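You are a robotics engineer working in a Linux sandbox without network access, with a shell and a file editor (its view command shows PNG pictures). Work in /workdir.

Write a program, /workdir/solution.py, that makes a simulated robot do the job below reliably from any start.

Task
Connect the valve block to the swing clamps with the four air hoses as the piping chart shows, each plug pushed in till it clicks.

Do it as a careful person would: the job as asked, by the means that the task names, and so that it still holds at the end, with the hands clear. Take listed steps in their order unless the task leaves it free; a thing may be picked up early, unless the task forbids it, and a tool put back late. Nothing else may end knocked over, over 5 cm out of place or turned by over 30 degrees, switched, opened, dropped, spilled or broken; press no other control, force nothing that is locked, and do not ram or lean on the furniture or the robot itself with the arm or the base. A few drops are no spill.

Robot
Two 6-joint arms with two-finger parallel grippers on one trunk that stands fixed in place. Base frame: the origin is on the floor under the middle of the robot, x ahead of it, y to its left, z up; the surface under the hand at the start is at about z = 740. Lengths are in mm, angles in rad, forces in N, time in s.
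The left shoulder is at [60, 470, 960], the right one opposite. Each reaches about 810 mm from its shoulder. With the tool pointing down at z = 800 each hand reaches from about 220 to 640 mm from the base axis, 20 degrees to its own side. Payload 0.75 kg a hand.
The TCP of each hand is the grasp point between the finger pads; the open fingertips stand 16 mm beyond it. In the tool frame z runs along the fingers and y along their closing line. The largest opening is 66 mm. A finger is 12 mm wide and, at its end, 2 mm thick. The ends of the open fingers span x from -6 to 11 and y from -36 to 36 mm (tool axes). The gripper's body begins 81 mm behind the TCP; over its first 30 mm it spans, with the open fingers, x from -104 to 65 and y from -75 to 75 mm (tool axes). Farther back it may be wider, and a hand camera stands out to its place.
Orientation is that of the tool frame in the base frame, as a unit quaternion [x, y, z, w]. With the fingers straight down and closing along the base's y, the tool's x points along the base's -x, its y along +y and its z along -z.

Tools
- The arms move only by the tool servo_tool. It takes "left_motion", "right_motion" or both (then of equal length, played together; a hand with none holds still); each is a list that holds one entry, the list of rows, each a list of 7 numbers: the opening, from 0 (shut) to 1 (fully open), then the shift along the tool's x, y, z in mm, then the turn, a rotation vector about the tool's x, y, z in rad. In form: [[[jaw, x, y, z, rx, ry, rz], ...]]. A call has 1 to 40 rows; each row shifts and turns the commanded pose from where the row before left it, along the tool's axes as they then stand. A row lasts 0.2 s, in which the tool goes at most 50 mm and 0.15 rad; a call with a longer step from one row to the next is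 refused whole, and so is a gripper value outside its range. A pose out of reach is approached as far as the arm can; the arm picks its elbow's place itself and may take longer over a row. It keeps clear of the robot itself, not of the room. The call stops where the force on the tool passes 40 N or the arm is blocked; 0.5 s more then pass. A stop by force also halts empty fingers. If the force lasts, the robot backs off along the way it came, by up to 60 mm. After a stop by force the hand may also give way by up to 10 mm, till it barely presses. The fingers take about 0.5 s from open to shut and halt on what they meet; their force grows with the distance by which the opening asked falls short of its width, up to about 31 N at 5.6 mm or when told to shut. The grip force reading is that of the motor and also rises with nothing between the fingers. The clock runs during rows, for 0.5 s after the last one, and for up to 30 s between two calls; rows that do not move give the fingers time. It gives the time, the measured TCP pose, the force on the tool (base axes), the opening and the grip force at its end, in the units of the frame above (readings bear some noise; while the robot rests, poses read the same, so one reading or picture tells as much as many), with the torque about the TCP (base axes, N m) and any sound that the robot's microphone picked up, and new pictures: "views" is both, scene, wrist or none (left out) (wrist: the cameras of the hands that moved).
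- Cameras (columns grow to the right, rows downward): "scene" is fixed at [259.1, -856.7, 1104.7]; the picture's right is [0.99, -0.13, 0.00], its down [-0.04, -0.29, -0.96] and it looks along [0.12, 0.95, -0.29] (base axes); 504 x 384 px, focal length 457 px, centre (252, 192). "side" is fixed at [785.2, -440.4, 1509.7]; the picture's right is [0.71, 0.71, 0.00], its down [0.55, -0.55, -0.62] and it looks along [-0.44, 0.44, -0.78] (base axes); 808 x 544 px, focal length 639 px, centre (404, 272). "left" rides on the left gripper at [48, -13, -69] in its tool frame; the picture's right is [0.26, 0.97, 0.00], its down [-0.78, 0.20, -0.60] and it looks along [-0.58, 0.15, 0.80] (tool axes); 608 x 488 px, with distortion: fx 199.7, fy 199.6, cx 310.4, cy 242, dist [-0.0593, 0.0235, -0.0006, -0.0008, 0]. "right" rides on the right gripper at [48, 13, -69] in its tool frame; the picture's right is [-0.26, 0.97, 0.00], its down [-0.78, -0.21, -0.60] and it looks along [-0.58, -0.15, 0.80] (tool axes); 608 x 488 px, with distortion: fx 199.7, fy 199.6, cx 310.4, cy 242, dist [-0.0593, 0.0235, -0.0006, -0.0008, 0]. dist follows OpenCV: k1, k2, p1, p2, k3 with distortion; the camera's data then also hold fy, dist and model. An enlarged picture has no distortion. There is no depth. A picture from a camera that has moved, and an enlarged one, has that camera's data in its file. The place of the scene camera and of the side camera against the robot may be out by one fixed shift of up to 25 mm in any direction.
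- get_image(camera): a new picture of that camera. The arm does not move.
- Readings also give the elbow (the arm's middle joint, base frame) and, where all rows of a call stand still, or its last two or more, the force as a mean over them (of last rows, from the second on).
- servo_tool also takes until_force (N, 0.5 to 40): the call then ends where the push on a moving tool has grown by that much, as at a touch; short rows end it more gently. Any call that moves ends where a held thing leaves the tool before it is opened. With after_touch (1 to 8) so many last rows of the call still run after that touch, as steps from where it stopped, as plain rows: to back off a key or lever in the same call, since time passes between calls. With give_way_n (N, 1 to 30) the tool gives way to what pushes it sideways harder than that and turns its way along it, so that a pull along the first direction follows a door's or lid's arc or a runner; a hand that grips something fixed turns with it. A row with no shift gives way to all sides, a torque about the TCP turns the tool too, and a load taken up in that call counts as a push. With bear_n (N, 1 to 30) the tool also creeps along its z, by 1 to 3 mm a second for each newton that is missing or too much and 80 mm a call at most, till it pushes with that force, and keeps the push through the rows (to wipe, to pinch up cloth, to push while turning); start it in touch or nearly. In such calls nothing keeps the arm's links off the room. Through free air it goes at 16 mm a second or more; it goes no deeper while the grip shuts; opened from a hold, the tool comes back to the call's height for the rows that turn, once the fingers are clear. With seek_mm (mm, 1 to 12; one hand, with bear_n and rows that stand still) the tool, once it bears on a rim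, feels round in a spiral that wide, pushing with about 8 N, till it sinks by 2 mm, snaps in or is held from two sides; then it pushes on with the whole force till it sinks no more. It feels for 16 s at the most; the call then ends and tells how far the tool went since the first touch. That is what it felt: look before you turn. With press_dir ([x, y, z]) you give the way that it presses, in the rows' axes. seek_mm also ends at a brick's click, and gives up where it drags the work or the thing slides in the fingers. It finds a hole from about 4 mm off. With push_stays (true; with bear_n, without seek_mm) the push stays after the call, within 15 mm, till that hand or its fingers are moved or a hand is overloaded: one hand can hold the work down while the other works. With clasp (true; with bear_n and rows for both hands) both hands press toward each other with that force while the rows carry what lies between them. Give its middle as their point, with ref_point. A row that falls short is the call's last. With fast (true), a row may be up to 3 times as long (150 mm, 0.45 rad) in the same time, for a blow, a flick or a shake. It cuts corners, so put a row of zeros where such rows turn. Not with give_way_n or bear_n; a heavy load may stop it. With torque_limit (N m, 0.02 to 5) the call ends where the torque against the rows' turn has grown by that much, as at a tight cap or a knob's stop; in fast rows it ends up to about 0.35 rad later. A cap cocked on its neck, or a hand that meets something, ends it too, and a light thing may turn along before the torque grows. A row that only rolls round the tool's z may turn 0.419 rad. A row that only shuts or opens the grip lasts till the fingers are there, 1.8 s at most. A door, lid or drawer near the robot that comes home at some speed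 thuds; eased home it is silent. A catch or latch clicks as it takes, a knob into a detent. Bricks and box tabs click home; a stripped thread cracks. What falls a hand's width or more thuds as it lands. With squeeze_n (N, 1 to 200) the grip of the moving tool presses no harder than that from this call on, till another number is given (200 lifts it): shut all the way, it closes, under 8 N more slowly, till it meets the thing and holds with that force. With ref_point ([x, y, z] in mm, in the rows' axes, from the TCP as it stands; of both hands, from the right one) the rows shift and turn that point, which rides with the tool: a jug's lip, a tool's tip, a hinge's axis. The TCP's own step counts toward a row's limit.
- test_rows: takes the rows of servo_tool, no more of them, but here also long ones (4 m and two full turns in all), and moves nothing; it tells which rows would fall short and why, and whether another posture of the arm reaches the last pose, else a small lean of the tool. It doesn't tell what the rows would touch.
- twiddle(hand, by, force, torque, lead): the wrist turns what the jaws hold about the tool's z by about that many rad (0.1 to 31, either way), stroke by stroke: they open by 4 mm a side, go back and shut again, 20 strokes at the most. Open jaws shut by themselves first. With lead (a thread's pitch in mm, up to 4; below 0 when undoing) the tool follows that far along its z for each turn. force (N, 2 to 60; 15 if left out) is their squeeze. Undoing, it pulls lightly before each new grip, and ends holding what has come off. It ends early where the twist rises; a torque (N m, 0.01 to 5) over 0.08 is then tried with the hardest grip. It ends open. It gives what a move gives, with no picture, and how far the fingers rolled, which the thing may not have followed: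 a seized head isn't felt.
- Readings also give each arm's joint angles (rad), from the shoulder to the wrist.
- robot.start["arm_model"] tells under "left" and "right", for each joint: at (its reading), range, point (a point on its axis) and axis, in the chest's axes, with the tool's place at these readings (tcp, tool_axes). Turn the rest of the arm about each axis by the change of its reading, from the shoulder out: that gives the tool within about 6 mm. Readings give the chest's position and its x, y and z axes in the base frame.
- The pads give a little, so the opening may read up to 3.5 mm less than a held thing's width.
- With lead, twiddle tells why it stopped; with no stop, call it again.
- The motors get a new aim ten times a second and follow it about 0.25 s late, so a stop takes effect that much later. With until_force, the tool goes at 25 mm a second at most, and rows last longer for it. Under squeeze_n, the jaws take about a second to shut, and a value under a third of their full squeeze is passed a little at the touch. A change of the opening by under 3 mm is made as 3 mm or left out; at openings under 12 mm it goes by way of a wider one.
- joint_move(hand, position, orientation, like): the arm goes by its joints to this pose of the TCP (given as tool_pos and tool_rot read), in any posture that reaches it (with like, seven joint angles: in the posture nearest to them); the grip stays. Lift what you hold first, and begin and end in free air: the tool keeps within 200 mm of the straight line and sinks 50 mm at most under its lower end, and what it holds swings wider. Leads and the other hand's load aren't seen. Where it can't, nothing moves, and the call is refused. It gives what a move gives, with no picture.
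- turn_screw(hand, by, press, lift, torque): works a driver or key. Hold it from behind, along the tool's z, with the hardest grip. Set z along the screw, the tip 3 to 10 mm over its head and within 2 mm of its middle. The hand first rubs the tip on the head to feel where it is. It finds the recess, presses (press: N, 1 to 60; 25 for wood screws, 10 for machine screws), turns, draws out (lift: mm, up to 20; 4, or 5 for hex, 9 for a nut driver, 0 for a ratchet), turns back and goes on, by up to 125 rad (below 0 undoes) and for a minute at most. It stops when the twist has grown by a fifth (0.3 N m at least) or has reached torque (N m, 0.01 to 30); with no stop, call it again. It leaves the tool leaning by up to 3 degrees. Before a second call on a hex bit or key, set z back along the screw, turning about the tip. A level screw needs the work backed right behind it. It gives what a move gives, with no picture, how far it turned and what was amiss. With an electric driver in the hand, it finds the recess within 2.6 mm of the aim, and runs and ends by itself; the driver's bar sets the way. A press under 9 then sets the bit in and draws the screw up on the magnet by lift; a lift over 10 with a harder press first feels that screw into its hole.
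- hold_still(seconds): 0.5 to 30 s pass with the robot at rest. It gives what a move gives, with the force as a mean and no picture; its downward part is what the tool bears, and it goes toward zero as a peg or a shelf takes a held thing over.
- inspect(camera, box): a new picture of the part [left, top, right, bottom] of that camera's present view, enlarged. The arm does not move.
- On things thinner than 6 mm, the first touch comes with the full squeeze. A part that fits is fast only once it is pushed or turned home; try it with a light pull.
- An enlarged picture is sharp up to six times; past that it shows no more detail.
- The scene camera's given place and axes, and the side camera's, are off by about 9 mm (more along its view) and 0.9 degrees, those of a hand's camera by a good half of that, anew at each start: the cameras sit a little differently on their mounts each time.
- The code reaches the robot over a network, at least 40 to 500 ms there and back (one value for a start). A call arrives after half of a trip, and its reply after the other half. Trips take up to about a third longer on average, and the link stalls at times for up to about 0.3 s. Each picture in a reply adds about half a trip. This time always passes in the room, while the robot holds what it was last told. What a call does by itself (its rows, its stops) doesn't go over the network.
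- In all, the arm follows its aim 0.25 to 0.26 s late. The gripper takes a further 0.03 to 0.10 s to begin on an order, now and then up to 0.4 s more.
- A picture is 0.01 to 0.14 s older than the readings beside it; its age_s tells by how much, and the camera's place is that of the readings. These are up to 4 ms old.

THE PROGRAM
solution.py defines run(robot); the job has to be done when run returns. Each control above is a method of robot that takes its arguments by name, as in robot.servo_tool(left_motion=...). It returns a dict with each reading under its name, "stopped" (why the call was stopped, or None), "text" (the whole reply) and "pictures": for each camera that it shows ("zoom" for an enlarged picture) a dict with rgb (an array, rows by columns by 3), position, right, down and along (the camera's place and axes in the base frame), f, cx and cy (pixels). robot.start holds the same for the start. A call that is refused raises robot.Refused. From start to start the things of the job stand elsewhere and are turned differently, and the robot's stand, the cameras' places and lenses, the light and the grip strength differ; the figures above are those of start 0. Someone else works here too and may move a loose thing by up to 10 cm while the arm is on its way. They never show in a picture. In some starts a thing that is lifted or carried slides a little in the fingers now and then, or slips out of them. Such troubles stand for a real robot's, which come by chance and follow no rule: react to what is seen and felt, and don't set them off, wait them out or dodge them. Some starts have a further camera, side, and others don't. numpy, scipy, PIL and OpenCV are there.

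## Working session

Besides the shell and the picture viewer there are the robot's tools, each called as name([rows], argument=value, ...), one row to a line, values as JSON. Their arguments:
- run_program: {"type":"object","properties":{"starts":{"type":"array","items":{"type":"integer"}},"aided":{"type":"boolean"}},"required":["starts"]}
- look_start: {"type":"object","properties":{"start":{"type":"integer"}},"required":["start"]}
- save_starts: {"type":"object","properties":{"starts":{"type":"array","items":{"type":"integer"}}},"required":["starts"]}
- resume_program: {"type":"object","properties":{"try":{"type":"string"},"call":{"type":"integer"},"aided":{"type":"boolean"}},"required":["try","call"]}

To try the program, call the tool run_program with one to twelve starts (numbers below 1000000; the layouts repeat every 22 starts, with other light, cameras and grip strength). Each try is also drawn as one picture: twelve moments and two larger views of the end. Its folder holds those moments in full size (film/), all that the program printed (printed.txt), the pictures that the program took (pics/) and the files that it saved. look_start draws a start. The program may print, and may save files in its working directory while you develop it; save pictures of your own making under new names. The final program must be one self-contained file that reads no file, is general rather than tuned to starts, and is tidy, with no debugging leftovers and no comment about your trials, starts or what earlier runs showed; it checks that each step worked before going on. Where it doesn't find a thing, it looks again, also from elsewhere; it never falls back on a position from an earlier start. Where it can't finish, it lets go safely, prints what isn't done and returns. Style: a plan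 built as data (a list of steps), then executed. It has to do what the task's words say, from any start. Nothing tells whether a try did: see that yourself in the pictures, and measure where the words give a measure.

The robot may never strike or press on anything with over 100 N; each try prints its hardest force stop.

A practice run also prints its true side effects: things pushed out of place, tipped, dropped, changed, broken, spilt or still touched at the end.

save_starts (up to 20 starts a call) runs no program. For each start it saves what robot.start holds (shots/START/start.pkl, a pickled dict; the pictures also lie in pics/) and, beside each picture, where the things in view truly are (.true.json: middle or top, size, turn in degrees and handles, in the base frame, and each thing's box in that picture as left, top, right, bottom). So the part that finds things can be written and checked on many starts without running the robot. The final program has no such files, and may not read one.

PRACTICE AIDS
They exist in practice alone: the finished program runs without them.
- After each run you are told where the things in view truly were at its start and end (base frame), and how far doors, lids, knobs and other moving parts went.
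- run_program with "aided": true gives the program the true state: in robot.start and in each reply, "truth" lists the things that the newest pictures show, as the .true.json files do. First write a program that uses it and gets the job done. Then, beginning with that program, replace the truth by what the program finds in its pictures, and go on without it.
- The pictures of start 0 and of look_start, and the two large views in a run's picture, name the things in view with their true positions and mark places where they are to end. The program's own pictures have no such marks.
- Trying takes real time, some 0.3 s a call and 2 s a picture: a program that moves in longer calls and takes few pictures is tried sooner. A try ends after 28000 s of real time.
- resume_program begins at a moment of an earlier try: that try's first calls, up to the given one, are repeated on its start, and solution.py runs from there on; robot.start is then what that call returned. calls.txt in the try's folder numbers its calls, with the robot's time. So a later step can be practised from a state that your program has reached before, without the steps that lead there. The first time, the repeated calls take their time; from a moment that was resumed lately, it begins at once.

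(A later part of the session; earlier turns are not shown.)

```bash
cd /workdir; cat dev/src/f_job.py
```

```text
# ---------------------------------------------------------------- the job

# Stances to look from. Those for the ports are given for the left arm, from the middle of its four ports.
SEARCH_VIEWS = [(330, 180, 890, 10, 45, 0), (340, 0, 900, 0, 45, 0), (400, 150, 950, 10, 50, 0), (280, 250, 880, 10, 45, 0)]
PORT_VIEWS = [(-90, 30, 70, 0, 35, 0), (-120, -20, 80, 45, 35, -20), (-130, 70, 80, 30, 25, -20),
              (-200, 80, 170, 10, 55, -10), (-110, 40, 130, 20, 35, 15), (-130, 100, 80, -10, 40, -20)]
TABLE_VIEWS = [(-130, 100, 250, 0, 10, 0), (-90, 180, 185, 10, 20, 0), (-210, 20, 170, 10, 20, 0), (-220, 220, 150, 10, 5, 0)]
PLUG_VIEWS = [(-110, 30, 110, 0, 30, 0), (-70, 60, 120, 30, 15, 0), (-140, -10, 130, 20, 35, -10)]
CHART_VIEWS = [(-130, 70, 165, 5, 70, 0), (-170, 70, 200, 0, 78, 0), (-110, 0, 220, 10, 75, 0), (-180, 150, 150, 0, 70, 0)]
PICK_OPENING, RELEASE_OPENING = 24.0, 26.0
ORDER = VALVE_PORTS[::-1] + CLAMP_PORTS


class Job:
    def __init__(self, robot):
        self.arms = [Arm(robot, "left"), Arm(robot, "right")]
        self.row, self.colours, self.parked = None, {}, set()
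        self.setbacks, self.awkward, self.started, self.cleared = dict.fromkeys(PORTS, 0), set(), set(), set()

    # ---- getting about

    def route_to(self, arm, goal):
        """Stances that lead to the goal, straight or by way of a higher place; None if there are none."""
        here = arm.stance
        height = max(here[2], goal[2], 900)
        over = np.r_[(here[:2] + goal[:2]) / 2, height, 70 * arm.sign, 15, 0]
        rest = np.array([340, 250 * arm.sign, 980, 70 * arm.sign, 10, 0])
        up = shifted(here, (height - here[2]) * Z)
        for route in ([goal], [over, goal], [up, over, goal], [up, rest, goal]):
            clear = self.row is None or self.row.clearance(trace([here, *route])) > 0
            if clear and arm.can_follow(route):
                return route
        return None

    def visit(self, arm, stance):
        """Go to a stance, turned aside as far as the wrist needs. Tells whether that could be done."""
        for aside in (0, 15, 30, 45):
            goal = stance + [0, 0, 0, aside * arm.sign, 0, 0]
            route = arm.joint_room(goal[None]) > 0.03 and self.route_to(arm, goal)
            if route:
                arm.go(*route)
                return True
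        return False

    def park(self, arm):
        if arm not in self.parked:
            if not self.visit(arm, np.array([330, 430 * arm.sign, 1000, 60 * arm.sign, 10, 0])):
                raise Setback(f"the {arm.side} arm finds no way back")
            self.parked.add(arm)

    def use(self, arm):
        """Get the other arm out of the way."""
        self.park(self.arms[arm.sign > 0])
        self.parked.discard(arm)

    def tour(self, arm, views):
        """Take the hand to each of the views in turn, yielding at those that it reaches."""
        self.use(arm)
        middle = np.zeros(3) if self.row is None else self.row.point((-60 if arm.sign > 0 else -307) * Y)
        for view in views:
            if self.visit(arm, shifted(np.multiply(view, [1, arm.sign] * 3), middle)):
                yield middle

    def let_go(self, arm):
        """Open the fingers and draw the hand away; a plug that is held free is laid down first."""
        self.parked.discard(arm)
        depth = self.row.offset(arm.pos)[0]
        if arm.jaw == 0 and arm.opening > HOSE_WIDTHS[0] and depth < -42:
            for limit in (-110, -90, -70):
                back = shifted(arm.stance, min(0.0, limit - depth) * X)
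                down = np.r_[back[:2], LYING + 2, back[3:]]
                if self.row.strain(arm, [back, down]) < np.inf:
                    arm.move(back, down, step=20, learn=0)
                    break
        if arm.jaw < PICK_OPENING:
            arm.grip(RELEASE_OPENING)
        arm.move(shifted(arm.stance, 20 * Z - 8 * arm.rot[:, 2]), step=10)
        arm.move(shifted(arm.stance, max(0.0, TABLE + 125 - arm.pos[2]) * Z - 30 * X))

    def recover(self):
        for arm in self.arms:
            if arm not in self.parked and self.row is not None:
                self.let_go(arm)

    # ---- looking round

    def see_ports(self, arm, low, high, step):
        view = arm.look(lattice(*zip(low, high), [TABLE + PORT_HEIGHT]))
        return view, name_bores(find_bores(view, low, high, TABLE + PORT_HEIGHT, step))

    def measure_cameras(self):
        for arm in self.arms:
            self.parked.discard(arm)
            arm.go(np.array([350, 300 * arm.sign, 1000, 80 * arm.sign, 5, 0]))
        for arm in self.arms:
            views = [(340, y, 950, 10, 25, 0) for y in (260, 180, 100, 330)]
            if not any(arm.calibrate_camera() > 0.7 for _ in self.tour(arm, views)):
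                raise Setback(f"the {arm.side} camera does not make out its fingers")

    def find_ports(self):
        """Find the row of ports, and from several views of it the errors of both arms' joints."""
        self.row = None
        for arm, view in itertools.product(self.arms[::-1], SEARCH_VIEWS):
            for _ in self.tour(arm, [view]):
                named = self.see_ports(arm, (arm.pos[0] + 40, arm.pos[1] - 240), (arm.pos[0] + 290, arm.pos[1] + 240), 1.0)[1]
                if named:
                    self.row = PortRow(np.mean([bore - PORTS[name] * Y for name, bore in named.items()], 0))
            if self.row:
                break
        else:
            raise Setback("the ports are not in sight")
        sightings = []
        for arm in self.arms[::-1]:
            for middle in self.tour(arm, PORT_VIEWS):
                tag('ports') #DBG
                view, named = self.see_ports(arm, middle[:2] - [50, 130], middle[:2] + [50, 130], 0.5)
                note(arm.side, 'ports', ''.join(named), arm.stance) #DBG
                if named:
                    sightings.append((arm, arm.reading, list(named), unit(list(named.values()) - view.pos) @ arm.rot))
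            if sum(sighting[0] is arm for sighting in sightings) < 2:
                raise Setback(f"the {arm.side} camera sees too little of the ports")
        self.row = adjust(self.arms, sightings, self.row.origin)
        note('row', self.row.origin, self.row.heading, [np.degrees(a.zero_error) for a in self.arms]) #DBG

    def study_chart(self):
        for arm in self.arms[::-1]:
            for _ in self.tour(arm, CHART_VIEWS):
                tag('chart') #DBG
                view = arm.look(self.row.point(lattice([200], [-520, 140], [0, 260])))
                rows = read_chart(view, self.row.origin[0] + 70)
                note('chart', rows) #DBG
                if rows:
                    self.colours = {port: colour for valve, colour, clamp in rows for port in (valve, clamp)}
                    return
        raise Setback("the chart can't be read")

    def see_table(self, arm, middle, half):
        """A picture of the table round a point, and the same laid out flat."""
        view = arm.look(box_around(middle, [*half, 0]))
        for name in self.row.plugged:
            view.hide(box_around(self.row.port(name, 14), [22, 11, 11]))
        return view, TopView(view, middle, half)

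    def anchor(self, port):
        """The port that the other end of this port's hose is in already, if any."""
        return next((name for name in self.row.plugged if self.colours[name] == self.colours[port]), None)

    def survey(self, ports):
        """Look for the loose plugs that belong in these ports. Gives them, and the pictures taken."""
        side, plugs, tops = side_of(ports[0]), {}, []
        for arm in self.arms[::side]:
            if arm.jaw < FULL_OPENING:
                arm.grip(FULL_OPENING)
            for _ in self.tour(arm, TABLE_VIEWS):
                tag('over') #DBG
                tops.append(self.see_table(arm, np.array([self.row.origin[0] - 110, arm.pos[1], LYING]), (190, 230))[1])
                for plug, port in itertools.product(tops[-1].plugs(), ports):
                    far_end = not self.anchor(port) and side * (self.row.offset(plug.pos)[1] + 200) < 0
                    plug = plug._replace(score=plug.score * (0.5 if far_end else 1))
                    if plug.colour == self.colours[port] and plug.score > (plugs[port].score if port in plugs else 0.2):
                        plugs[port] = plug
                note('over', [(k, p.pos[:2], round(p.heading), round(p.score, 2)) for k, p in plugs.items()]) #DBG
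                if all(port in plugs and plugs[port].score > 0.6 for port in ports):
                    return plugs, tops
            if any(plug.score > 0.6 for plug in plugs.values()):
                break
        return plugs, tops

    # ---- handling plugs and hoses

    def begin(self, transfers):
        """Take an arm to the start of the first of these transfers that it can do; None if there is none."""
        for transfer in transfers[:12]:
            arm = transfer.arm
            self.use(arm)
            way = self.route_to(arm, holding(transfer.hold.pos, transfer.grasp, HOVERS[0]))
            if way and arm.can_follow([*way, holding(transfer.hold.pos, transfer.grasp), *transfer.route]):
                note({1: 'press', 4: 'stage'}.get(len(transfer.route), 'transfer'), arm.side, '%.1f' % transfer.cost, transfer.grasp, transfer.hold, transfer.route[-1]) #DBG
                if arm.jaw != PICK_OPENING:
                    arm.grip(PICK_OPENING)
                arm.go(*way)
                return transfer
        return None

    def close_on(self, arm, pos, grasp, widths, what):
        """Lower the fingers to the table round a plug or hose, and shut them on it."""
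        goal = holding(pos, grasp)
        arm.move(holding(pos, grasp, 4), step=4)
        arm.move(goal, step=4, force=-3 * Z, learn=0)
        note('down', arm.stance - goal); tag('down'); arm.look(box_around(pos, 25)) #DBG
        if arm.pos[2] - goal[2] > 2.5 + 0.2 * abs(grasp.roll) and what == "plug":
            arm.grip(PICK_OPENING + 12)
            arm.move(goal, step=4, force=-5 * Z, learn=0)
            note('spread', arm.stance - goal) #DBG
        arm.grip(0.0)
        note('width', arm.opening, arm.stance - goal) #DBG
        if not widths[0] < arm.opening < widths[1]:
            arm.grip(PICK_OPENING)
            raise Setback(f"the fingers did not close on the {what} alone")

    def pick_plug(self, arm, plug, grasp):
        """Home in on a plug and take it."""
        for above in HOVERS:
            arm.go(holding(plug.pos, grasp, above), step=max(above / 2, 8))
            tag('pick%d' % above) #DBG
            view, top = self.see_table(arm, plug.pos, [30 + above / 4] * 2)
            near = [other for other in top.plugs(1) if other.colour == plug.colour and norm(other.pos - plug.pos) < 10 + above / 4
                    and abs(wrapped(other.heading - plug.heading)) < 25]
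            plug = near[0] if near and above == HOVERS[0] else plug
            axes = about(Z, np.radians(plug.heading))
            fit = fit_outline(view, plug_outline, plug.pos + axes[:, 0] * HEX_LENGTH / 2, axes, [4, 4, 5, 0.15, 0.1, 0.15],
                              [16, 12, 8, 6, 4, 3, 3])
            note('pick', above, plug.pos, round(plug.heading), 'near', [round(p.score, 2) for p in near], 'fit', fit.pos - fit.rot[:, 0] * 12, round(heading_of(fit.rot[:, 0])), 'share %.2f' % fit.share, 'err', arm.stance - holding(plug.pos, grasp, above)); drawn(view, plug_outline, fit) #DBG
            if fit.share > (0.3 if near else 0.5):
                plug = plug._replace(pos=fit.pos - fit.rot[:, 0] * HEX_LENGTH / 2, heading=heading_of(fit.rot[:, 0]))
            elif not near:
                raise Setback(f"the {plug.colour} plug is no longer where it was")
            grasp = grasp._replace(heading=grasp.heading + crossing(plug.heading, grasp.heading))
        self.close_on(arm, plug.pos, grasp, PLUG_WIDTHS, "plug")

    def pick_hose(self, arm, hold, grasp):
        """Home in on a hose and take it."""
        for above in HOVERS[:2]:
            arm.go(holding(hold.pos, grasp, above), step=above / 2)
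            tag('hose%d' % above) #DBG
            near = [other for other in self.see_table(arm, hold.pos, (35, 35))[1].hose(hold.colour)
                    if abs(crossing(other.heading, grasp.heading)) < 55 and norm(other.pos - hold.pos) < 18]
            note('hose', above, hold.pos, [(h.pos[:2], round(h.score, 2)) for h in near]) #DBG
            if not near:
                raise Setback(f"the {hold.colour} hose is no longer where it was")
            hold = max(near, key=lambda other: other.score - norm(other.pos - hold.pos) / 40)
        self.close_on(arm, hold.pos, grasp, HOSE_WIDTHS, "hose")

    def drag_out(self, port, plug, tops):
        """Bring a plug that is out of reach, or out of sight, to a better place."""
        colour, side = self.colours[port], side_of(port)
        holds = [hold._replace(pos=hold.pos - 4 * Z) for top in tops for hold in top.hose(colour)]
        itself = [plug] if plug and port not in self.awkward else []
        if holds and plug is None:
            plug = max(holds, key=lambda hold: side * hold.pos[1])._replace(heading=90.0 * side)
        holds = itself + sorted((hold for hold in holds if 26 < norm(hold.pos - plug.pos) < 150),
                                key=lambda hold: norm(hold.pos - plug.pos))[:12]
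        self.awkward.discard(port)
        note('holds', [(h.pos[:2], round(h.score, 2)) for h in holds]) #DBG
        transfer = holds and self.begin(self.row.drags(self.arms, holds, plug, self.row.places(
            self.arms, plug, port, tops[0], self.anchor(port))))
        if not transfer:
            raise Setback(f"the {colour} hose can't be reached")
        arm = transfer.arm
        (self.pick_plug if transfer.hold is plug else self.pick_hose)(arm, transfer.hold, transfer.grasp)
        arm.go(*transfer.route, step=15)
        tag('dragged'); arm.look(box_around(arm.pos, 80)); note('dragged', arm.opening) #DBG
        arm.grip(PICK_OPENING)
        self.let_go(arm)

    def connect(self, port, plug, tops):
        """Take a plug to its port, and tell whether it is in now; else it has been dragged to a better place."""
        direct = plug and port not in self.awkward and self.row.transfers(self.arms, plug, port)
        transfer = direct and self.begin([option for option in direct if option.cost < 9 + 5 * self.setbacks[port]])
        if not transfer:
            self.drag_out(port, plug, tops)
            return False
        arm = transfer.arm
        try:
            self.pick_plug(arm, plug, transfer.grasp)
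            arm.go(*self.row.lifted(arm.stance), step=15)
        except Setback:
            if self.setbacks[port] % 2:
                self.awkward.add(port)
            raise
        arm.go(*transfer.route[3:-1], step=30)
        insertion = Insertion(arm, self.row, port, transfer.route[-1])
        self.started.add(port)
        insertion.enter()
        home = insertion.push_by_hexagon()
        self.let_go(arm)
        if not home:
            self.press_home(port)
        self.note_done(port)
        return True

    def press_home(self, port):
        """Finish a plug that sits in its port but hasn't clicked."""
        transfer = self.begin(self.row.pressings(self.arms, port))
        if not transfer:
            raise Setback(f"port {port} can't be reached")
        Insertion(transfer.arm, self.row, port, transfer.route[-1], BOOT).push_from_behind()
        self.let_go(transfer.arm)

    def note_done(self, port):
        self.started.discard(port)
        self.row.plugged.add(port)
        note('DONE', port) #DBG

    def choose(self, waiting, plugs, tops):
        """The port to connect next. A plug that its hose would cover is dragged out of the way first."""
        clear = {port: plug for port, plug in plugs.items() if plug.score > 0.45}
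        port = min(waiting, key=lambda name: (self.row.hindrance(name, clear) if name in clear else 2)
                   + 0.1 * waiting.index(name) + self.setbacks[name] // 3 * 3)
        for name, plug in clear.items():
            if name != port and name not in self.cleared and self.row.cover(port, plug.pos) > 0.6:
                note('===== clear', name, 'for', port) #DBG
                self.cleared.add(name)
                self.drag_out(name, plug, tops)
                return None
        return port

    def connect_one(self, ports):
        """Connect the one of these ports that it is best to do next."""
        waiting, port = [port for port in ORDER if port in ports and port not in self.row.plugged], None
        for name in sorted(self.started.intersection(waiting)):
            self.started.discard(name)
            if self.colour_in(name, PLUG_VIEWS[:2]):
                note('===== started', name) #DBG
                self.started.add(name)
                self.press_home(name)
                return self.note_done(name)
        while waiting and not port:
            plugs, tops = self.survey(waiting)
            port = self.choose(waiting, plugs, tops)
        if not port:
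            return
        note('=====', port, self.colours[port]) #DBG
        try:
            for _ in range(3):
                if self.connect(port, plugs.get(port), tops):
                    return
                plugs, tops = self.survey([port])
            raise Setback(f"the {self.colours[port]} plug stays out of reach")
        except Setback:
            self.setbacks[port] += 1
            raise

    def colour_in(self, port, views):
        return self.see_plugged(side_of(port), [port], views).get(port)

    def see_plugged(self, side, ports, views):
        """The colours of the plugs that are seen sitting in these ports, all on one side."""
        arm, seen = self.arms[side < 0], {}
        if arm.jaw < FULL_OPENING:
            arm.grip(FULL_OPENING)
        for middle in self.tour(arm, views):
            tag('plugged') #DBG
            middle = middle - 20 * X
            plugs = TopView(arm.look(box_around(middle, [45, 100, 0])), middle, (45, 100)).plugs(1)
            note('plugged', [(self.row.offset(p.pos)[:2], round(p.heading), p.colour, round(p.score, 2)) for p in plugs]) #DBG
            for port, plug in itertools.product(ports, plugs):
                if norm(plug.pos - self.row.port(port, HEX_LENGTH / 2 + 2)) < 12 and abs(plug.heading) < 25:
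                    seen.setdefault(port, plug.colour)
            if len(seen) == len(ports):
                break
        return seen

    def check(self, ports):
        """See that each port holds the plug that the chart names. One that doesn't is to be done again."""
        done = [port for port in ports if port in self.row.plugged]
        seen = self.see_plugged(side_of(ports[0]), done, PLUG_VIEWS)
        for port in done:
            if seen.get(port) != self.colours[port]:
                print(f"port {port} does not show its {self.colours[port]} plug")
                self.row.plugged.discard(port)
                self.started.add(port)

    def stand_clear(self):
        for arm in self.arms:
            self.park(arm)


Step = namedtuple("Step", "aim action tries vital")


def carry_out(step, job):
    """Try a step until it works, letting go after each setback. Tells whether it worked."""
    for _ in range(step.tries):
        try:
            step.action()
            return True
        except Setback as setback:
            print(f"{step.aim}: {setback}")
            note('SETBACK', step.aim, setback) #DBG
            job.recover()
    return False


def run(robot):
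    job = Job(robot)
    plan = [Step("measure the cameras", job.measure_cameras, 2, True),
            Step("find the ports", job.find_ports, 2, True),
            Step("read the chart", job.study_chart, 2, True),
            *[Step("connect a valve port", partial(job.connect_one, VALVE_PORTS), 3, False)] * 4,
            *[Step("connect a clamp port", partial(job.connect_one, CLAMP_PORTS), 3, False)] * 4,
            Step("check the clamps", partial(job.check, CLAMP_PORTS), 2, False),
            *[Step("make good a clamp port", partial(job.connect_one, CLAMP_PORTS), 3, False)] * 3,
            Step("check the valve block", partial(job.check, VALVE_PORTS), 2, False),
            *[Step("make good a valve port", partial(job.connect_one, VALVE_PORTS), 3, False)] * 3]
    for step in plan:
        if not carry_out(step, job) and step.vital:
            break
    carry_out(Step("stand clear", job.stand_clear, 2, False), job)
    missing = [port for port in PORTS if job.row is None or port not in job.row.plugged]
    print("Not connected: port " + ", ".join(missing) if missing else "All four hoses are connected.")
```

```bash
cd /workdir; cat dev/build.sh dev/shim.py; cat dev/sum.py; dev/build.sh; wc -l solution.py
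```

```text
#!/bin/bash
cd /workdir
join() { for f in dev/src/[a-z]_*.py; do cat $f; echo; echo; done | python3 -c "import sys,re; print(re.sub(r'\n{4,}','\n\n\n',sys.stdin.read()).rstrip())"; }
if [ "$1" = final ]; then join | grep -v '#DBG' > solution.py; else { join; cat dev/shim.py $1; } > solution.py; fi
python3 -m py_compile solution.py && wc -l solution.py


# ======== development shim
import pickle, time, traceback
np.set_printoptions(precision=1, suppress=True, linewidth=220, legacy='1.25')
REPLIES=open('replies.txt','w'); LOG=[]; TAG=['']; DBG=open('dbg.txt','w'); CLOCK=[0,0]
def tag(t): TAG[0]=t
def note(*a): snapshot(); print('[%d c%d p%d]'%(CLOCK[0],CLOCK[1],len(LOG)-1),*a,file=DBG,flush=True)
def drawn(view,outline,fit):
    e=outline((view.pos-fit.pos)@fit.rot); LOG[view.n].setdefault('marks',[]).append(view.project(e[:,:3]@fit.rot.T+fit.pos))
_look=Arm.look
def _look2(self,points):
    v=_look(self,points)
    pic=dict(self.robot.last['pictures']['zoom']); pic['rgb']=cv2.imencode('.jpg',pic['rgb'],[1,97,cv2.IMWRITE_JPEG_SAMPLING_FACTOR,cv2.IMWRITE_JPEG_SAMPLING_FACTOR_444])[1]
    v.n=len(LOG)
    LOG.append(dict(tag=TAG[0],side=self.side,pic=pic,pos=v.pos,rot=v.rot,white=self.white,reading=self.reading,zero=self.zero_error.copy(),mount=self.mount,opening=self.opening,hand=(self.pos,self.rot),call=CLOCK[1]))
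    return v
Arm.look=_look2
class Spy:
    def __init__(s,r): s.r=r; s.start=r.start; s.Refused=r.Refused
    def __getattr__(s,n):
        def f(**k):
            s.last=d=getattr(s.r,n)(**k); CLOCK[0]=d.get('t',CLOCK[0]) or CLOCK[0]; CLOCK[1]+=1
            print('c%d'%CLOCK[1],n,d.get('text','').replace('\n',' | '),file=REPLIES,flush=True)
            if d.get('stopped') or d.get('heard'): note('   !!',d.get('stopped'),d.get('heard'))
            if n=='test_rows' and 'every row is in reach' not in d: note('   test:',d['text'][:230].replace('\n',' '))
            return d
        return f
JOB=[]; STATES={}; RESUME=None
import copy
def snapshot():
    if JOB:
        j=JOB[0]
        STATES[CLOCK[1]]=copy.deepcopy(dict(arms=[{k:v for k,v in vars(a).items() if k not in('robot','lens')} for a in j.arms],row=j.row and vars(j.row),parked=[a in j.parked for a in j.arms],
            rest={k:v for k,v in vars(j).items() if k not in("arms","row","parked") and not callable(v)}))
_init=Job.__init__
def _init2(self,robot):
    JOB.append(self)
    if not RESUME: return _init(self,robot)
    st=pickle.load(open('/workdir/runs/%s/states.pkl'%RESUME[0],'rb')); robot.start=st['start']; _init(self,robot); s=st[RESUME[1]]; CLOCK[1]=RESUME[1]
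    for a,d in zip(self.arms,s['arms']): vars(a).update(d)
    self.row=PortRow(np.zeros(3)); vars(self.row).update(s['row']); self.parked={a for a,p in zip(self.arms,s['parked']) if p}; vars(self).update(s['rest'])
    self.measure_cameras=self.find_ports=self.study_chart=lambda:None
Job.__init__=_init2
EXPERIMENT=None; T0=time.time()
_run=run
def run(robot):
    spy=Spy(robot)
    try: EXPERIMENT(Job(spy)) if EXPERIMENT else _run(spy)
    except Exception: note(traceback.format_exc()); raise
    finally:
        note('cpu',time.process_time(),'wall',time.time()-T0)
        pickle.dump(LOG,open('log.pkl','wb')); STATES['start']=dict(spy.start); pickle.dump(STATES,open('states.pkl','wb'))
import sys,re,glob
for d in sorted(glob.glob('/workdir/runs/%s*'%sys.argv[1]),key=lambda s:int(s.split('start')[-1])):
    out=[]; cur=None
    print('##',d.split('/')[-1])
    for l in open(d+'/dbg.txt'):
        m=re.match(r'\[(\d+) c(\d+) p(-?\d+)\] (.*)',l)
        if not m: print(l.rstrip()[:200]); continue
        t=m[4].strip()
        if t.startswith('====='): cur=dict(s=(cur['s']+' | ' if cur and cur['s'] else '')+'%s c%s p%s'%(t[6:],m[2],m[3]),n=0,push='')
        elif cur is None:
            if 'SETB' in t: print(t)
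        elif t.startswith('transfer') or t.startswith('stage') or t.startswith('press'): 
            g=re.search(r'(\w+) (\w+) (\S+) Grasp\(heading=(.*?), pitch=(.*?), roll=(.*?)\)',t); cur['s']+=' %s%s %s h%.0f p%s r%s'%({'stage':'*','press':'PRESS '}.get(g[1],''),g[2][0],g[3],float(g[4]),g[5],g[6])
        elif t.startswith('width'): cur['s']+=' w'+t[6:10].strip()+('/%s'%re.findall(r'-?\d+\.?\d*',t)[3] if '[' in t else '')
        elif t.startswith('in 5'): cur['s']+=' in'+re.findall(r'-?\d+\.?\d*',t)[1]
        elif t.startswith('push'): cur['push']=' F'+re.search(r'\((.*?)\)',t)[1].replace(' ','')
        elif t.startswith('!!') and 'None snap' not in t: cur['s']+=' !'+('blocked' if 'blocked' in t else t[3:60])
        elif t.startswith('DONE') or t.startswith('SETBACK'):
            ok=t.startswith('DONE')
            if len(sys.argv)<3 or not ok or '!' in cur['s'] or cur['s'].count(' in')>1 or '*' in cur['s'] or 'PRESS' in cur['s']: print('  ',cur['s']+cur['push'],'ok' if ok else '-> c%s p%s '%(m[2],m[3])+t[8:].split(' ',3)[-1])
            cur=dict(s='',n=0,push='')
1400 solution.py
1400 solution.py
```

run_program(starts=[4,6,7,8,9,10])

```text
start 4: the program ran to its end; ended at 531 s after 436 calls; force stops 0; side effects: none; picture: runs/032_start4/film.png
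truly, at the start (base frame, mm): red air hose middle [337.0, -1.0, 743.0]; red hose plug middle [324.0, 244.0, 747.0], turned 72.0 degrees; red hose plug middle [361.0, -243.0, 747.0], turned -80.0 degrees; blue air hose middle [281.0, -59.0, 743.0]; blue hose plug middle [275.0, 186.0, 747.0], turned 26.0 degrees; blue hose plug middle [291.0, -305.0, 747.0], turned 50.0 degrees; yellow air hose middle [472.0, 1.0, 743.0]; yellow hose plug middle [500.0, 245.0, 747.0], turned 42.0 degrees; yellow hose plug middle [449.0, -243.0, 747.0], turned 128.0 degrees; green air hose middle [358.0, -212.0, 743.0]; green hose plug middle [309.0, 21.0, 747.0], turned 91.0 degrees; green hose plug middle [431.0, -442.0, 747.0], turned 176.0 degrees; piping chart middle [722.0, -172.0, 873.0], turned -101.0 degrees
truly, at the end (base frame, mm): red air hose middle [375.0, -59.0, 762.0]; red hose plug middle [485.0, 85.0, 785.0], turned -23.0 degrees; red hose plug middle [484.0, -190.0, 785.0], turned 60.0 degrees; blue air hose middle [363.0, -58.0, 763.0]; blue hose plug middle [485.0, 45.0, 785.0], turned 75.0 degrees; blue hose plug middle [485.0, -150.0, 785.0], turned 29.0 degrees; yellow air hose middle [383.0, -147.0, 760.0]; yellow hose plug middle [485.0, 5.0, 785.0], turned 90.0 degrees; yellow hose plug middle [485.0, -300.0, 785.0], turned 90.0 degrees; green air hose middle [366.0, -137.0, 765.0]; green hose plug middle [485.0, -35.0, 785.0], turned -90.0 degrees; green hose plug middle [484.0, -260.0, 785.0], turned -89.0 degrees; ramp shoe middle [430.0, -710.0, 759.0], turned 90.0 degrees; flat shoe middle [530.0, -710.0, 759.0], turned -86.0 degrees
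All four hoses are connected.

start 6: the program ran to its end; ended at 525 s after 418 calls; force stops 0; side effects: none; picture: runs/032_start6/film.png
truly, at the start (base frame, mm): red air hose middle [494.0, -205.0, 743.0]; red hose plug middle [472.0, 39.0, 747.0], turned 59.0 degrees; red hose plug middle [516.0, -450.0, 747.0], turned 39.0 degrees; blue air hose middle [286.0, -87.0, 743.0]; blue hose plug middle [296.0, 157.0, 747.0], turned 22.0 degrees; blue hose plug middle [280.0, -333.0, 747.0], turned 47.0 degrees; yellow air hose middle [413.0, 28.0, 743.0]; yellow hose plug middle [432.0, 273.0, 747.0], turned 44.0 degrees; yellow hose plug middle [399.0, -217.0, 747.0], turned 130.0 degrees; green air hose middle [347.0, -151.0, 743.0]; green hose plug middle [347.0, 94.0, 747.0], turned 152.0 degrees; green hose plug middle [349.0, -397.0, 747.0], turned 154.0 degrees
truly, at the end (base frame, mm): red air hose middle [377.0, -61.0, 762.0]; red hose plug middle [485.0, 85.0, 785.0], turned 114.0 degrees; red hose plug middle [485.0, -190.0, 785.0], turned 89.0 degrees; blue air hose middle [362.0, -55.0, 764.0]; blue hose plug middle [485.0, 45.0, 785.0], turned 96.0 degrees; blue hose plug middle [485.0, -150.0, 785.0], turned -59.0 degrees; yellow air hose middle [380.0, -145.0, 765.0]; yellow hose plug middle [485.0, 5.0, 785.0], turned -26.0 degrees; yellow hose plug middle [484.0, -300.0, 785.0], turned 84.0 degrees; green air hose middle [366.0, -140.0, 766.0]; green hose plug middle [485.0, -35.0, 785.0], turned -91.0 degrees; green hose plug middle [484.0, -260.0, 785.0], turned -89.0 degrees; ramp shoe middle [430.0, -710.0, 759.0], turned 90.0 degrees; flat shoe middle [530.0, -710.0, 759.0], turned -86.0 degrees
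All four hoses are connected.

start 7: the program ran to its end; ended at 572 s after 428 calls; force stops 0; side effects: none; picture: runs/032_start7/film.png
truly, at the start (base frame, mm): red air hose middle [446.0, -132.0, 743.0]; red hose plug middle [472.0, 113.0, 747.0], turned 48.0 degrees; red hose plug middle [421.0, -376.0, 747.0], turned 28.0 degrees; blue air hose middle [326.0, -125.0, 743.0]; blue hose plug middle [348.0, 119.0, 747.0], turned 25.0 degrees; blue hose plug middle [308.0, -371.0, 747.0], turned 53.0 degrees; yellow air hose middle [410.0, -24.0, 743.0]; yellow hose plug middle [417.0, 222.0, 747.0], turned 47.0 degrees; yellow hose plug middle [407.0, -269.0, 747.0], turned 133.0 degrees; green air hose middle [358.0, 46.0, 743.0]; green hose plug middle [391.0, 289.0, 747.0], turned 142.0 degrees; green hose plug middle [326.0, -198.0, 747.0], turned 143.0 degrees
truly, at the end (base frame, mm): red air hose middle [377.0, -8.0, 761.0]; red hose plug middle [485.0, 135.0, 785.0], turned 89.0 degrees; red hose plug middle [485.0, -140.0, 785.0], turned 34.0 degrees; blue air hose middle [362.0, -10.0, 764.0]; blue hose plug middle [485.0, 95.0, 785.0], turned -86.0 degrees; blue hose plug middle [485.0, -100.0, 785.0], turned -93.0 degrees; yellow air hose middle [381.0, -95.0, 764.0]; yellow hose plug middle [485.0, 55.0, 785.0], turned 65.0 degrees; yellow hose plug middle [485.0, -250.0, 785.0], turned 90.0 degrees; green air hose middle [367.0, -91.0, 763.0]; green hose plug middle [485.0, 15.0, 785.0], turned -44.0 degrees; green hose plug middle [485.0, -210.0, 785.0], turned 91.0 degrees
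All four hoses are connected.

start 8: the program ran to its end; ended at 613 s after 434 calls; force stops 1, the hardest at 40 N; side effects: none; picture: runs/032_start8/film.png
truly, at the start (base frame, mm): red air hose middle [422.0, 72.0, 743.0]; red hose plug middle [430.0, 318.0, 747.0], turned 61.0 degrees; red hose plug middle [408.0, -173.0, 747.0], turned 37.0 degrees; blue air hose middle [326.0, -154.0, 745.0]; blue hose plug middle [390.0, 82.0, 747.0], turned 76.0 degrees; blue hose plug middle [259.0, -391.0, 747.0], turned 49.0 degrees; yellow air hose middle [436.0, 6.0, 743.0]; yellow hose plug middle [457.0, 251.0, 747.0], turned 67.0 degrees; yellow hose plug middle [419.0, -239.0, 747.0], turned 115.0 degrees; green air hose middle [324.0, -126.0, 743.0]; green hose plug middle [272.0, 114.0, 747.0], turned 179.0 degrees; green hose plug middle [377.0, -365.0, 747.0], turned 171.0 degrees
truly, at the end (base frame, mm): red air hose middle [325.0, -7.0, 763.0]; red hose plug middle [435.0, 135.0, 785.0], turned -103.0 degrees; red hose plug middle [435.0, -140.0, 785.0], turned -88.0 degrees; blue air hose middle [319.0, -20.0, 761.0]; blue hose plug middle [435.0, 95.0, 785.0], turned 90.0 degrees; blue hose plug middle [435.0, -100.0, 785.0], turned -88.0 degrees; yellow air hose middle [330.0, -96.0, 767.0]; yellow hose plug middle [435.0, 55.0, 785.0], turned 88.0 degrees; yellow hose plug middle [435.0, -250.0, 785.0], turned 84.0 degrees; green air hose middle [317.0, -89.0, 765.0]; green hose plug middle [435.0, 15.0, 785.0], turned -95.0 degrees; green hose plug middle [434.0, -210.0, 785.0], turned 10.0 degrees; ramp shoe middle [380.0, -660.0, 759.0], turned 90.0 degrees
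All four hoses are connected.

start 9: the program ran to its end; ended at 663 s after 450 calls; force stops 1, the hardest at 40 N; side effects: none; picture: runs/032_start9/film.png
truly, at the start (base frame, mm): red air hose middle [431.0, -30.0, 743.0]; red hose plug middle [453.0, 215.0, 747.0], turned 49.0 degrees; red hose plug middle [411.0, -274.0, 747.0], turned 29.0 degrees; blue air hose middle [318.0, 19.0, 743.0]; blue hose plug middle [370.0, 252.0, 747.0], turned 22.0 degrees; blue hose plug middle [255.0, -217.0, 747.0], turned 59.0 degrees; yellow air hose middle [364.0, -76.0, 746.0]; yellow hose plug middle [310.0, 159.0, 747.0], turned 24.0 degrees; yellow hose plug middle [338.0, -314.0, 747.0], turned 162.0 degrees; green air hose middle [345.0, -180.0, 744.0]; green hose plug middle [299.0, 59.0, 747.0], turned -83.0 degrees; green hose plug middle [375.0, -419.0, 747.0], turned 163.0 degrees
truly, at the end (base frame, mm): red air hose middle [327.0, -57.0, 762.0]; red hose plug middle [432.0, 85.0, 784.0], turned 88.0 degrees; red hose plug middle [435.0, -190.0, 785.0], turned 90.0 degrees; blue air hose middle [312.0, -54.0, 765.0]; blue hose plug middle [435.0, 45.0, 785.0], turned 81.0 degrees; blue hose plug middle [435.0, -150.0, 785.0], turned 56.0 degrees; yellow air hose middle [329.0, -144.0, 766.0]; yellow hose plug middle [435.0, 5.0, 785.0], turned -90.0 degrees; yellow hose plug middle [433.0, -300.0, 785.0], turned -89.0 degrees; green air hose middle [316.0, -143.0, 763.0]; green hose plug middle [435.0, -35.0, 785.0], turned -85.0 degrees; green hose plug middle [435.0, -260.0, 785.0], turned -88.0 degrees
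All four hoses are connected.

start 10: the program ran to its end; ended at 839 s after 527 calls; force stops 1, the hardest at 40 N; side effects: none; picture: runs/032_start10/film.png
truly, at the start (base frame, mm): red air hose middle [378.0, -67.0, 743.0]; red hose plug middle [429.0, 173.0, 747.0], turned 42.0 degrees; red hose plug middle [328.0, -307.0, 747.0], turned 22.0 degrees; blue air hose middle [303.0, -212.0, 743.0]; blue hose plug middle [298.0, 33.0, 747.0], turned 25.0 degrees; blue hose plug middle [311.0, -458.0, 747.0], turned 50.0 degrees; yellow air hose middle [422.0, -185.0, 743.0]; yellow hose plug middle [429.0, 61.0, 747.0], turned 47.0 degrees; yellow hose plug middle [420.0, -430.0, 747.0], turned 133.0 degrees; green air hose middle [247.0, -44.0, 743.0]; green hose plug middle [244.0, 201.0, 747.0], turned 153.0 degrees; green hose plug middle [251.0, -290.0, 747.0], turned 155.0 degrees; piping chart middle [705.0, -25.0, 873.0], turned -103.0 degrees
truly, at the end (base frame, mm): red air hose middle [326.0, -108.0, 762.0]; red hose plug middle [435.0, 35.0, 785.0], turned -101.0 degrees; red hose plug middle [435.0, -240.0, 785.0], turned -67.0 degrees; blue air hose middle [313.0, -110.0, 762.0]; blue hose plug middle [435.0, -5.0, 785.0], turned -96.0 degrees; blue hose plug middle [435.0, -200.0, 785.0], turned -54.0 degrees; yellow air hose middle [332.0, -197.0, 761.0]; yellow hose plug middle [435.0, -45.0, 785.0], turned -87.0 degrees; yellow hose plug middle [435.0, -350.0, 785.0], turned 87.0 degrees; green air hose middle [312.0, -189.0, 768.0]; green hose plug middle [429.0, -85.0, 784.0], turned -82.0 degrees; green hose plug middle [435.0, -310.0, 785.0], turned -90.0 degrees; flat shoe middle [480.0, -760.0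, 759.0], turned -86.0 degrees
All four hoses are connected.
```

```bash
cd /workdir; python3 dev/sum.py 032; grep -n "snap\|click" runs/032_start10/dbg.txt | cut -c1-200 | head -40
```

```text
## 032_start4
   3 yellow c60 p15 l 3.1 h84 p30 r-10 w14.4/3.8 in4.8 F22,0,-1 ok
   4 green c106 p25 *l 6.6 h268 p20 r0 w14.4/0.6 l 2.8 h64 p30 r0 w14.4/1.3 in0.3 in5.3 F20,0,-2 ok
   2 blue c177 p42 l 0.2 h92 p30 r0 w14.4/1.5 in5.6 F18,0,-2 ok
   1 red c217 p52 l 0.0 h100 p30 r0 w14.4/1.3 in8.1 F20,0,-2 ok
   A blue c259 p62 r 0.0 h-80 p30 r0 w14.4/2.2 in5.1 F20,0,-2 ok
   B red c302 p72 r 0.0 h-100 p30 r0 w14.4/2.6 in4.6 F21,0,-2 ok
   D yellow c346 p82 r 4.4 h-40 p30 r10 w14.0/3.1 in5. F20,0,-2 ok
   C green c387 p92 r 0.2 h-48 p30 r0 w14.4/1.6 in5.9 F20,0,-2 ok
## 032_start6
   4 green c60 p15 l 3.6 h92 p25 r0 w14.2/0.5 in7.5 F20,0,-2 ok
   1 red c101 p25 *l 10.6 h272 p0 r14 w12.6/0.4 l 0.0 h76 p30 r0 w14.2/0.9 in5.1 F20,0,-2 ok
   3 yellow c165 p41 l 1.0 h84 p30 r0 w14.2/1.1 in5.6 F20,0,-2 ok
   2 blue c206 p51 l 0.1 h88 p30 r0 w14.2/1.2 in7.6 F20,0,-2 ok
   A blue c248 p61 r 0.0 h-88 p30 r0 w14.4/0.7 in7.3 F20,0,-2 ok
   B red c289 p71 r 3.8 h-64 p35 r10 w13.9/3.5 in7.6 F18,0,-2 ok
   D yellow c329 p81 r 0.2 h-32 p30 r0 w14.2/1.1 in5.7 F20,0,-2 ok
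   C green c370 p91 r 0.2 h-68 p30 r0 w14.2/1.1 in5.3 F18,0,-2 ok
## 032_start7
   4 green c63 p16 l 0.8 h84 p30 r0 w14.3/1.2 in5.4 F20,0,-2 ok
   3 yellow c104 p26 l 0.0 h88 p30 r0 w14.3/2.7 in8.1 F20,0,-2 ok
   clear 2 for 1 c147 p36 *l 1.5 h84 p20 r0 w14.3/1.1 | 1 red c170 p42 l 8.1 h84 p25 r-20 w12.6/4.2 in5.3 F22,0,-1 ok
   2 blue c214 p52 l 0.0 h96 p30 r0 w14.3/0.7 in5.4 F20,0,-2 ok
   A blue c256 p62 r 0.0 h-88 p30 r0 w14.3/1.1 in5.7 F20,0,-2 ok
   B red c297 p72 r 0.0 h-72 p30 r0 w14.3/1.3 in5.5 F20,0,-2 ok
   C green c338 p82 r 0.1 h-68 p30 r0 w14.3/0.9 in5.4 F20,0,-2 ok
   D yellow c379 p92 r 0.2 h-56 p30 r0 w14.5/2.2 in6.8 F20,0,-2 ok
## 032_start8
   4 green c60 p15 l 0.7 h100 p30 r0 w14.3/0.9 in5.3 F22,0,-3 ok
   1 red c103 p25 l 0.0 h88 p30 r0 w14.3/2. in0.7 in5.2 F20,0,-2 ok
   2 blue c151 p36 l 2.4 h72 p25 r-10 w12.5/2.7 in4.9 F20,0,-2 ok
   3 yellow c192 p46 l 4.0 h84 p20 r-10 w14.0/2.8 in4.7 PRESS l 0.0 h0 p30.0 r0.0 w9.5 !stopped in row 3 (left hand): the force on the tool passe F27,-3,-2 ok
   A blue c259 p60 r 0.0 h-96 p30 r0 w14.3/1.1 in5. F20,0,-2 ok
   B red c300 p70 r 0.0 h-60 p30 r0 w14.3/1.2 in5.4 F20,0,-2 ok
   D yellow c343 p80 r 1.7 h-36 p35 r0 w14.3/2.7 in4.9 F20,0,-2 ok
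   C green c386 p90 r 0.0 h-48 p30 r0 w14.3/1.7 in5.6 F18,0,-2 ok
## 032_start9
   4 green c60 p15 l 3.7 h96 p25 r0 w14.4/1.1 in8.2 F20,0,-2 ok
   1 red c101 p25 l 1.7 h84 p30 r-10 w14.0/3. in4.8 PRESS l 0.0 h-0 p30.0 r0.0 w9.7 !stopped in row 2 (left hand): the force on the tool passe F28,0,1 ok
   3 yellow c169 p39 l 1.0 h104 p30 r0 w14.4/1.9 in9.2 F20,0,-2 ok
   2 blue c210 p49 l 0.4 h92 p30 r0 w14.4/1. in5.7 F20,0,-2 ok
   B red c252 p59 r 1.9 h-56 p30 r10 w14.0/2.8 in7.6 F20,0,-2 ok
   A blue c293 p69 *r 6.8 h-68 p0 r-14 w12.6/1.8 r 0.0 h-84 p30 r0 w14.4/1.9 in5. F20,0,-2 ok
   C green c357 p85 r 1.8 h-60 p30 r-10 w14.0/2.7 in5.5 F21,0,-2 ok
   D yellow c399 p95 r 2.5 h-76 p30 r0 w14.4/2. in4.8 F22,0,-3 ok
## 032_start10
   3 yellow c60 p15 *l 10.5 h92 p0 r-14 w12.6/1. l 2.0 h80 p30 r0 w14.3/2.4 in0.8 in0.5 in0.8 in5.5 F20,0,-2 ok
   4 green c145 p34 *l 10.2 h92 p0 r14 w12.6/0.8 l 4.6 h92 p25 r0 w14.3/0.5 in7.9 PRESS r 0.0 h1 p30.0 r0.0 w9.9 !stopped in row 3 (right hand): the force on the tool pass F31,0,-2 ok
   2 blue c240 p54 l 4.5 h92 p20 r0 w14.3/-0. in5. F20,0,-2 ok
   1 red c281 p64 l 0.2 h84 p30 r0 w14.3/2.4 in5.3 F20,0,-2 ok
   A blue c324 p74 r 0.5 h-76 p30 r0 w14.3/0.6 in6. F20,0,-2 ok
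   B red c365 p84 r 0.1 h-88 p30 r0 w14.3/1.4 in7.9 F20,0,-2 ok
   D yellow c406 p94 r 3.6 h-40 p30 r0 w14.3/1.6 in4.9 F22,0,-3 ok
   C green c449 p104 *r 6.7 h-232 p40 r0 w14.3/3.3 r 3.0 h-52 p30 r-10 w13.6/4. in5.1 F22,0,-3 ok
78:[218 c134 p32]    !! None snap
79:[218 c134 p32]  steer [11.7  2.2 -0.5] (20, 0, -2) [15.3  2.3 -0. ] snap True [-22.9   9.8  -0.5]
188:[436 c270 p62]    !! None snap
189:[436 c270 p62]  steer [12.1  1.5 -0.6] (20, 0, -2) [16.2  1.9 -0.8] snap True [-23.   10.3   1.5]
223:[504 c311 p72]    !! None snap
224:[504 c311 p72]  steer [11.7  2.1  0.5] (20, 0, -2) [15.1  2.3  0.5] snap True [-20.6   2.8  -0.2]
258:[572 c354 p82]    !! None snap
259:[572 c354 p82]  steer [11.7  0.6  0.3] (20, 0, -2) [14.9  0.7  0.8] snap True [-20.5  -4.3   0.6]
293:[634 c395 p92]    !! None snap
294:[634 c395 p92]  steer [11.9  0.6  0.8] (20, 0, -2) [14.8  0.5  2. ] snap True [-26.1  -5.6   1.8]
332:[697 c438 p102]    !! None snap
333:[697 c438 p102]  steer [12.9  1.8  0.4] (22, 0, -3) [16.4  1.6  0.5] snap True [-17.   -2.6  -1.1]
382:[809 c508 p118]    !! None snap
383:[809 c508 p118]  steer [14.   1.7  0.7] (22, 0, -3) [14.8  1.6  0.9] snap True [-22.9  -5.9   0.6]
```

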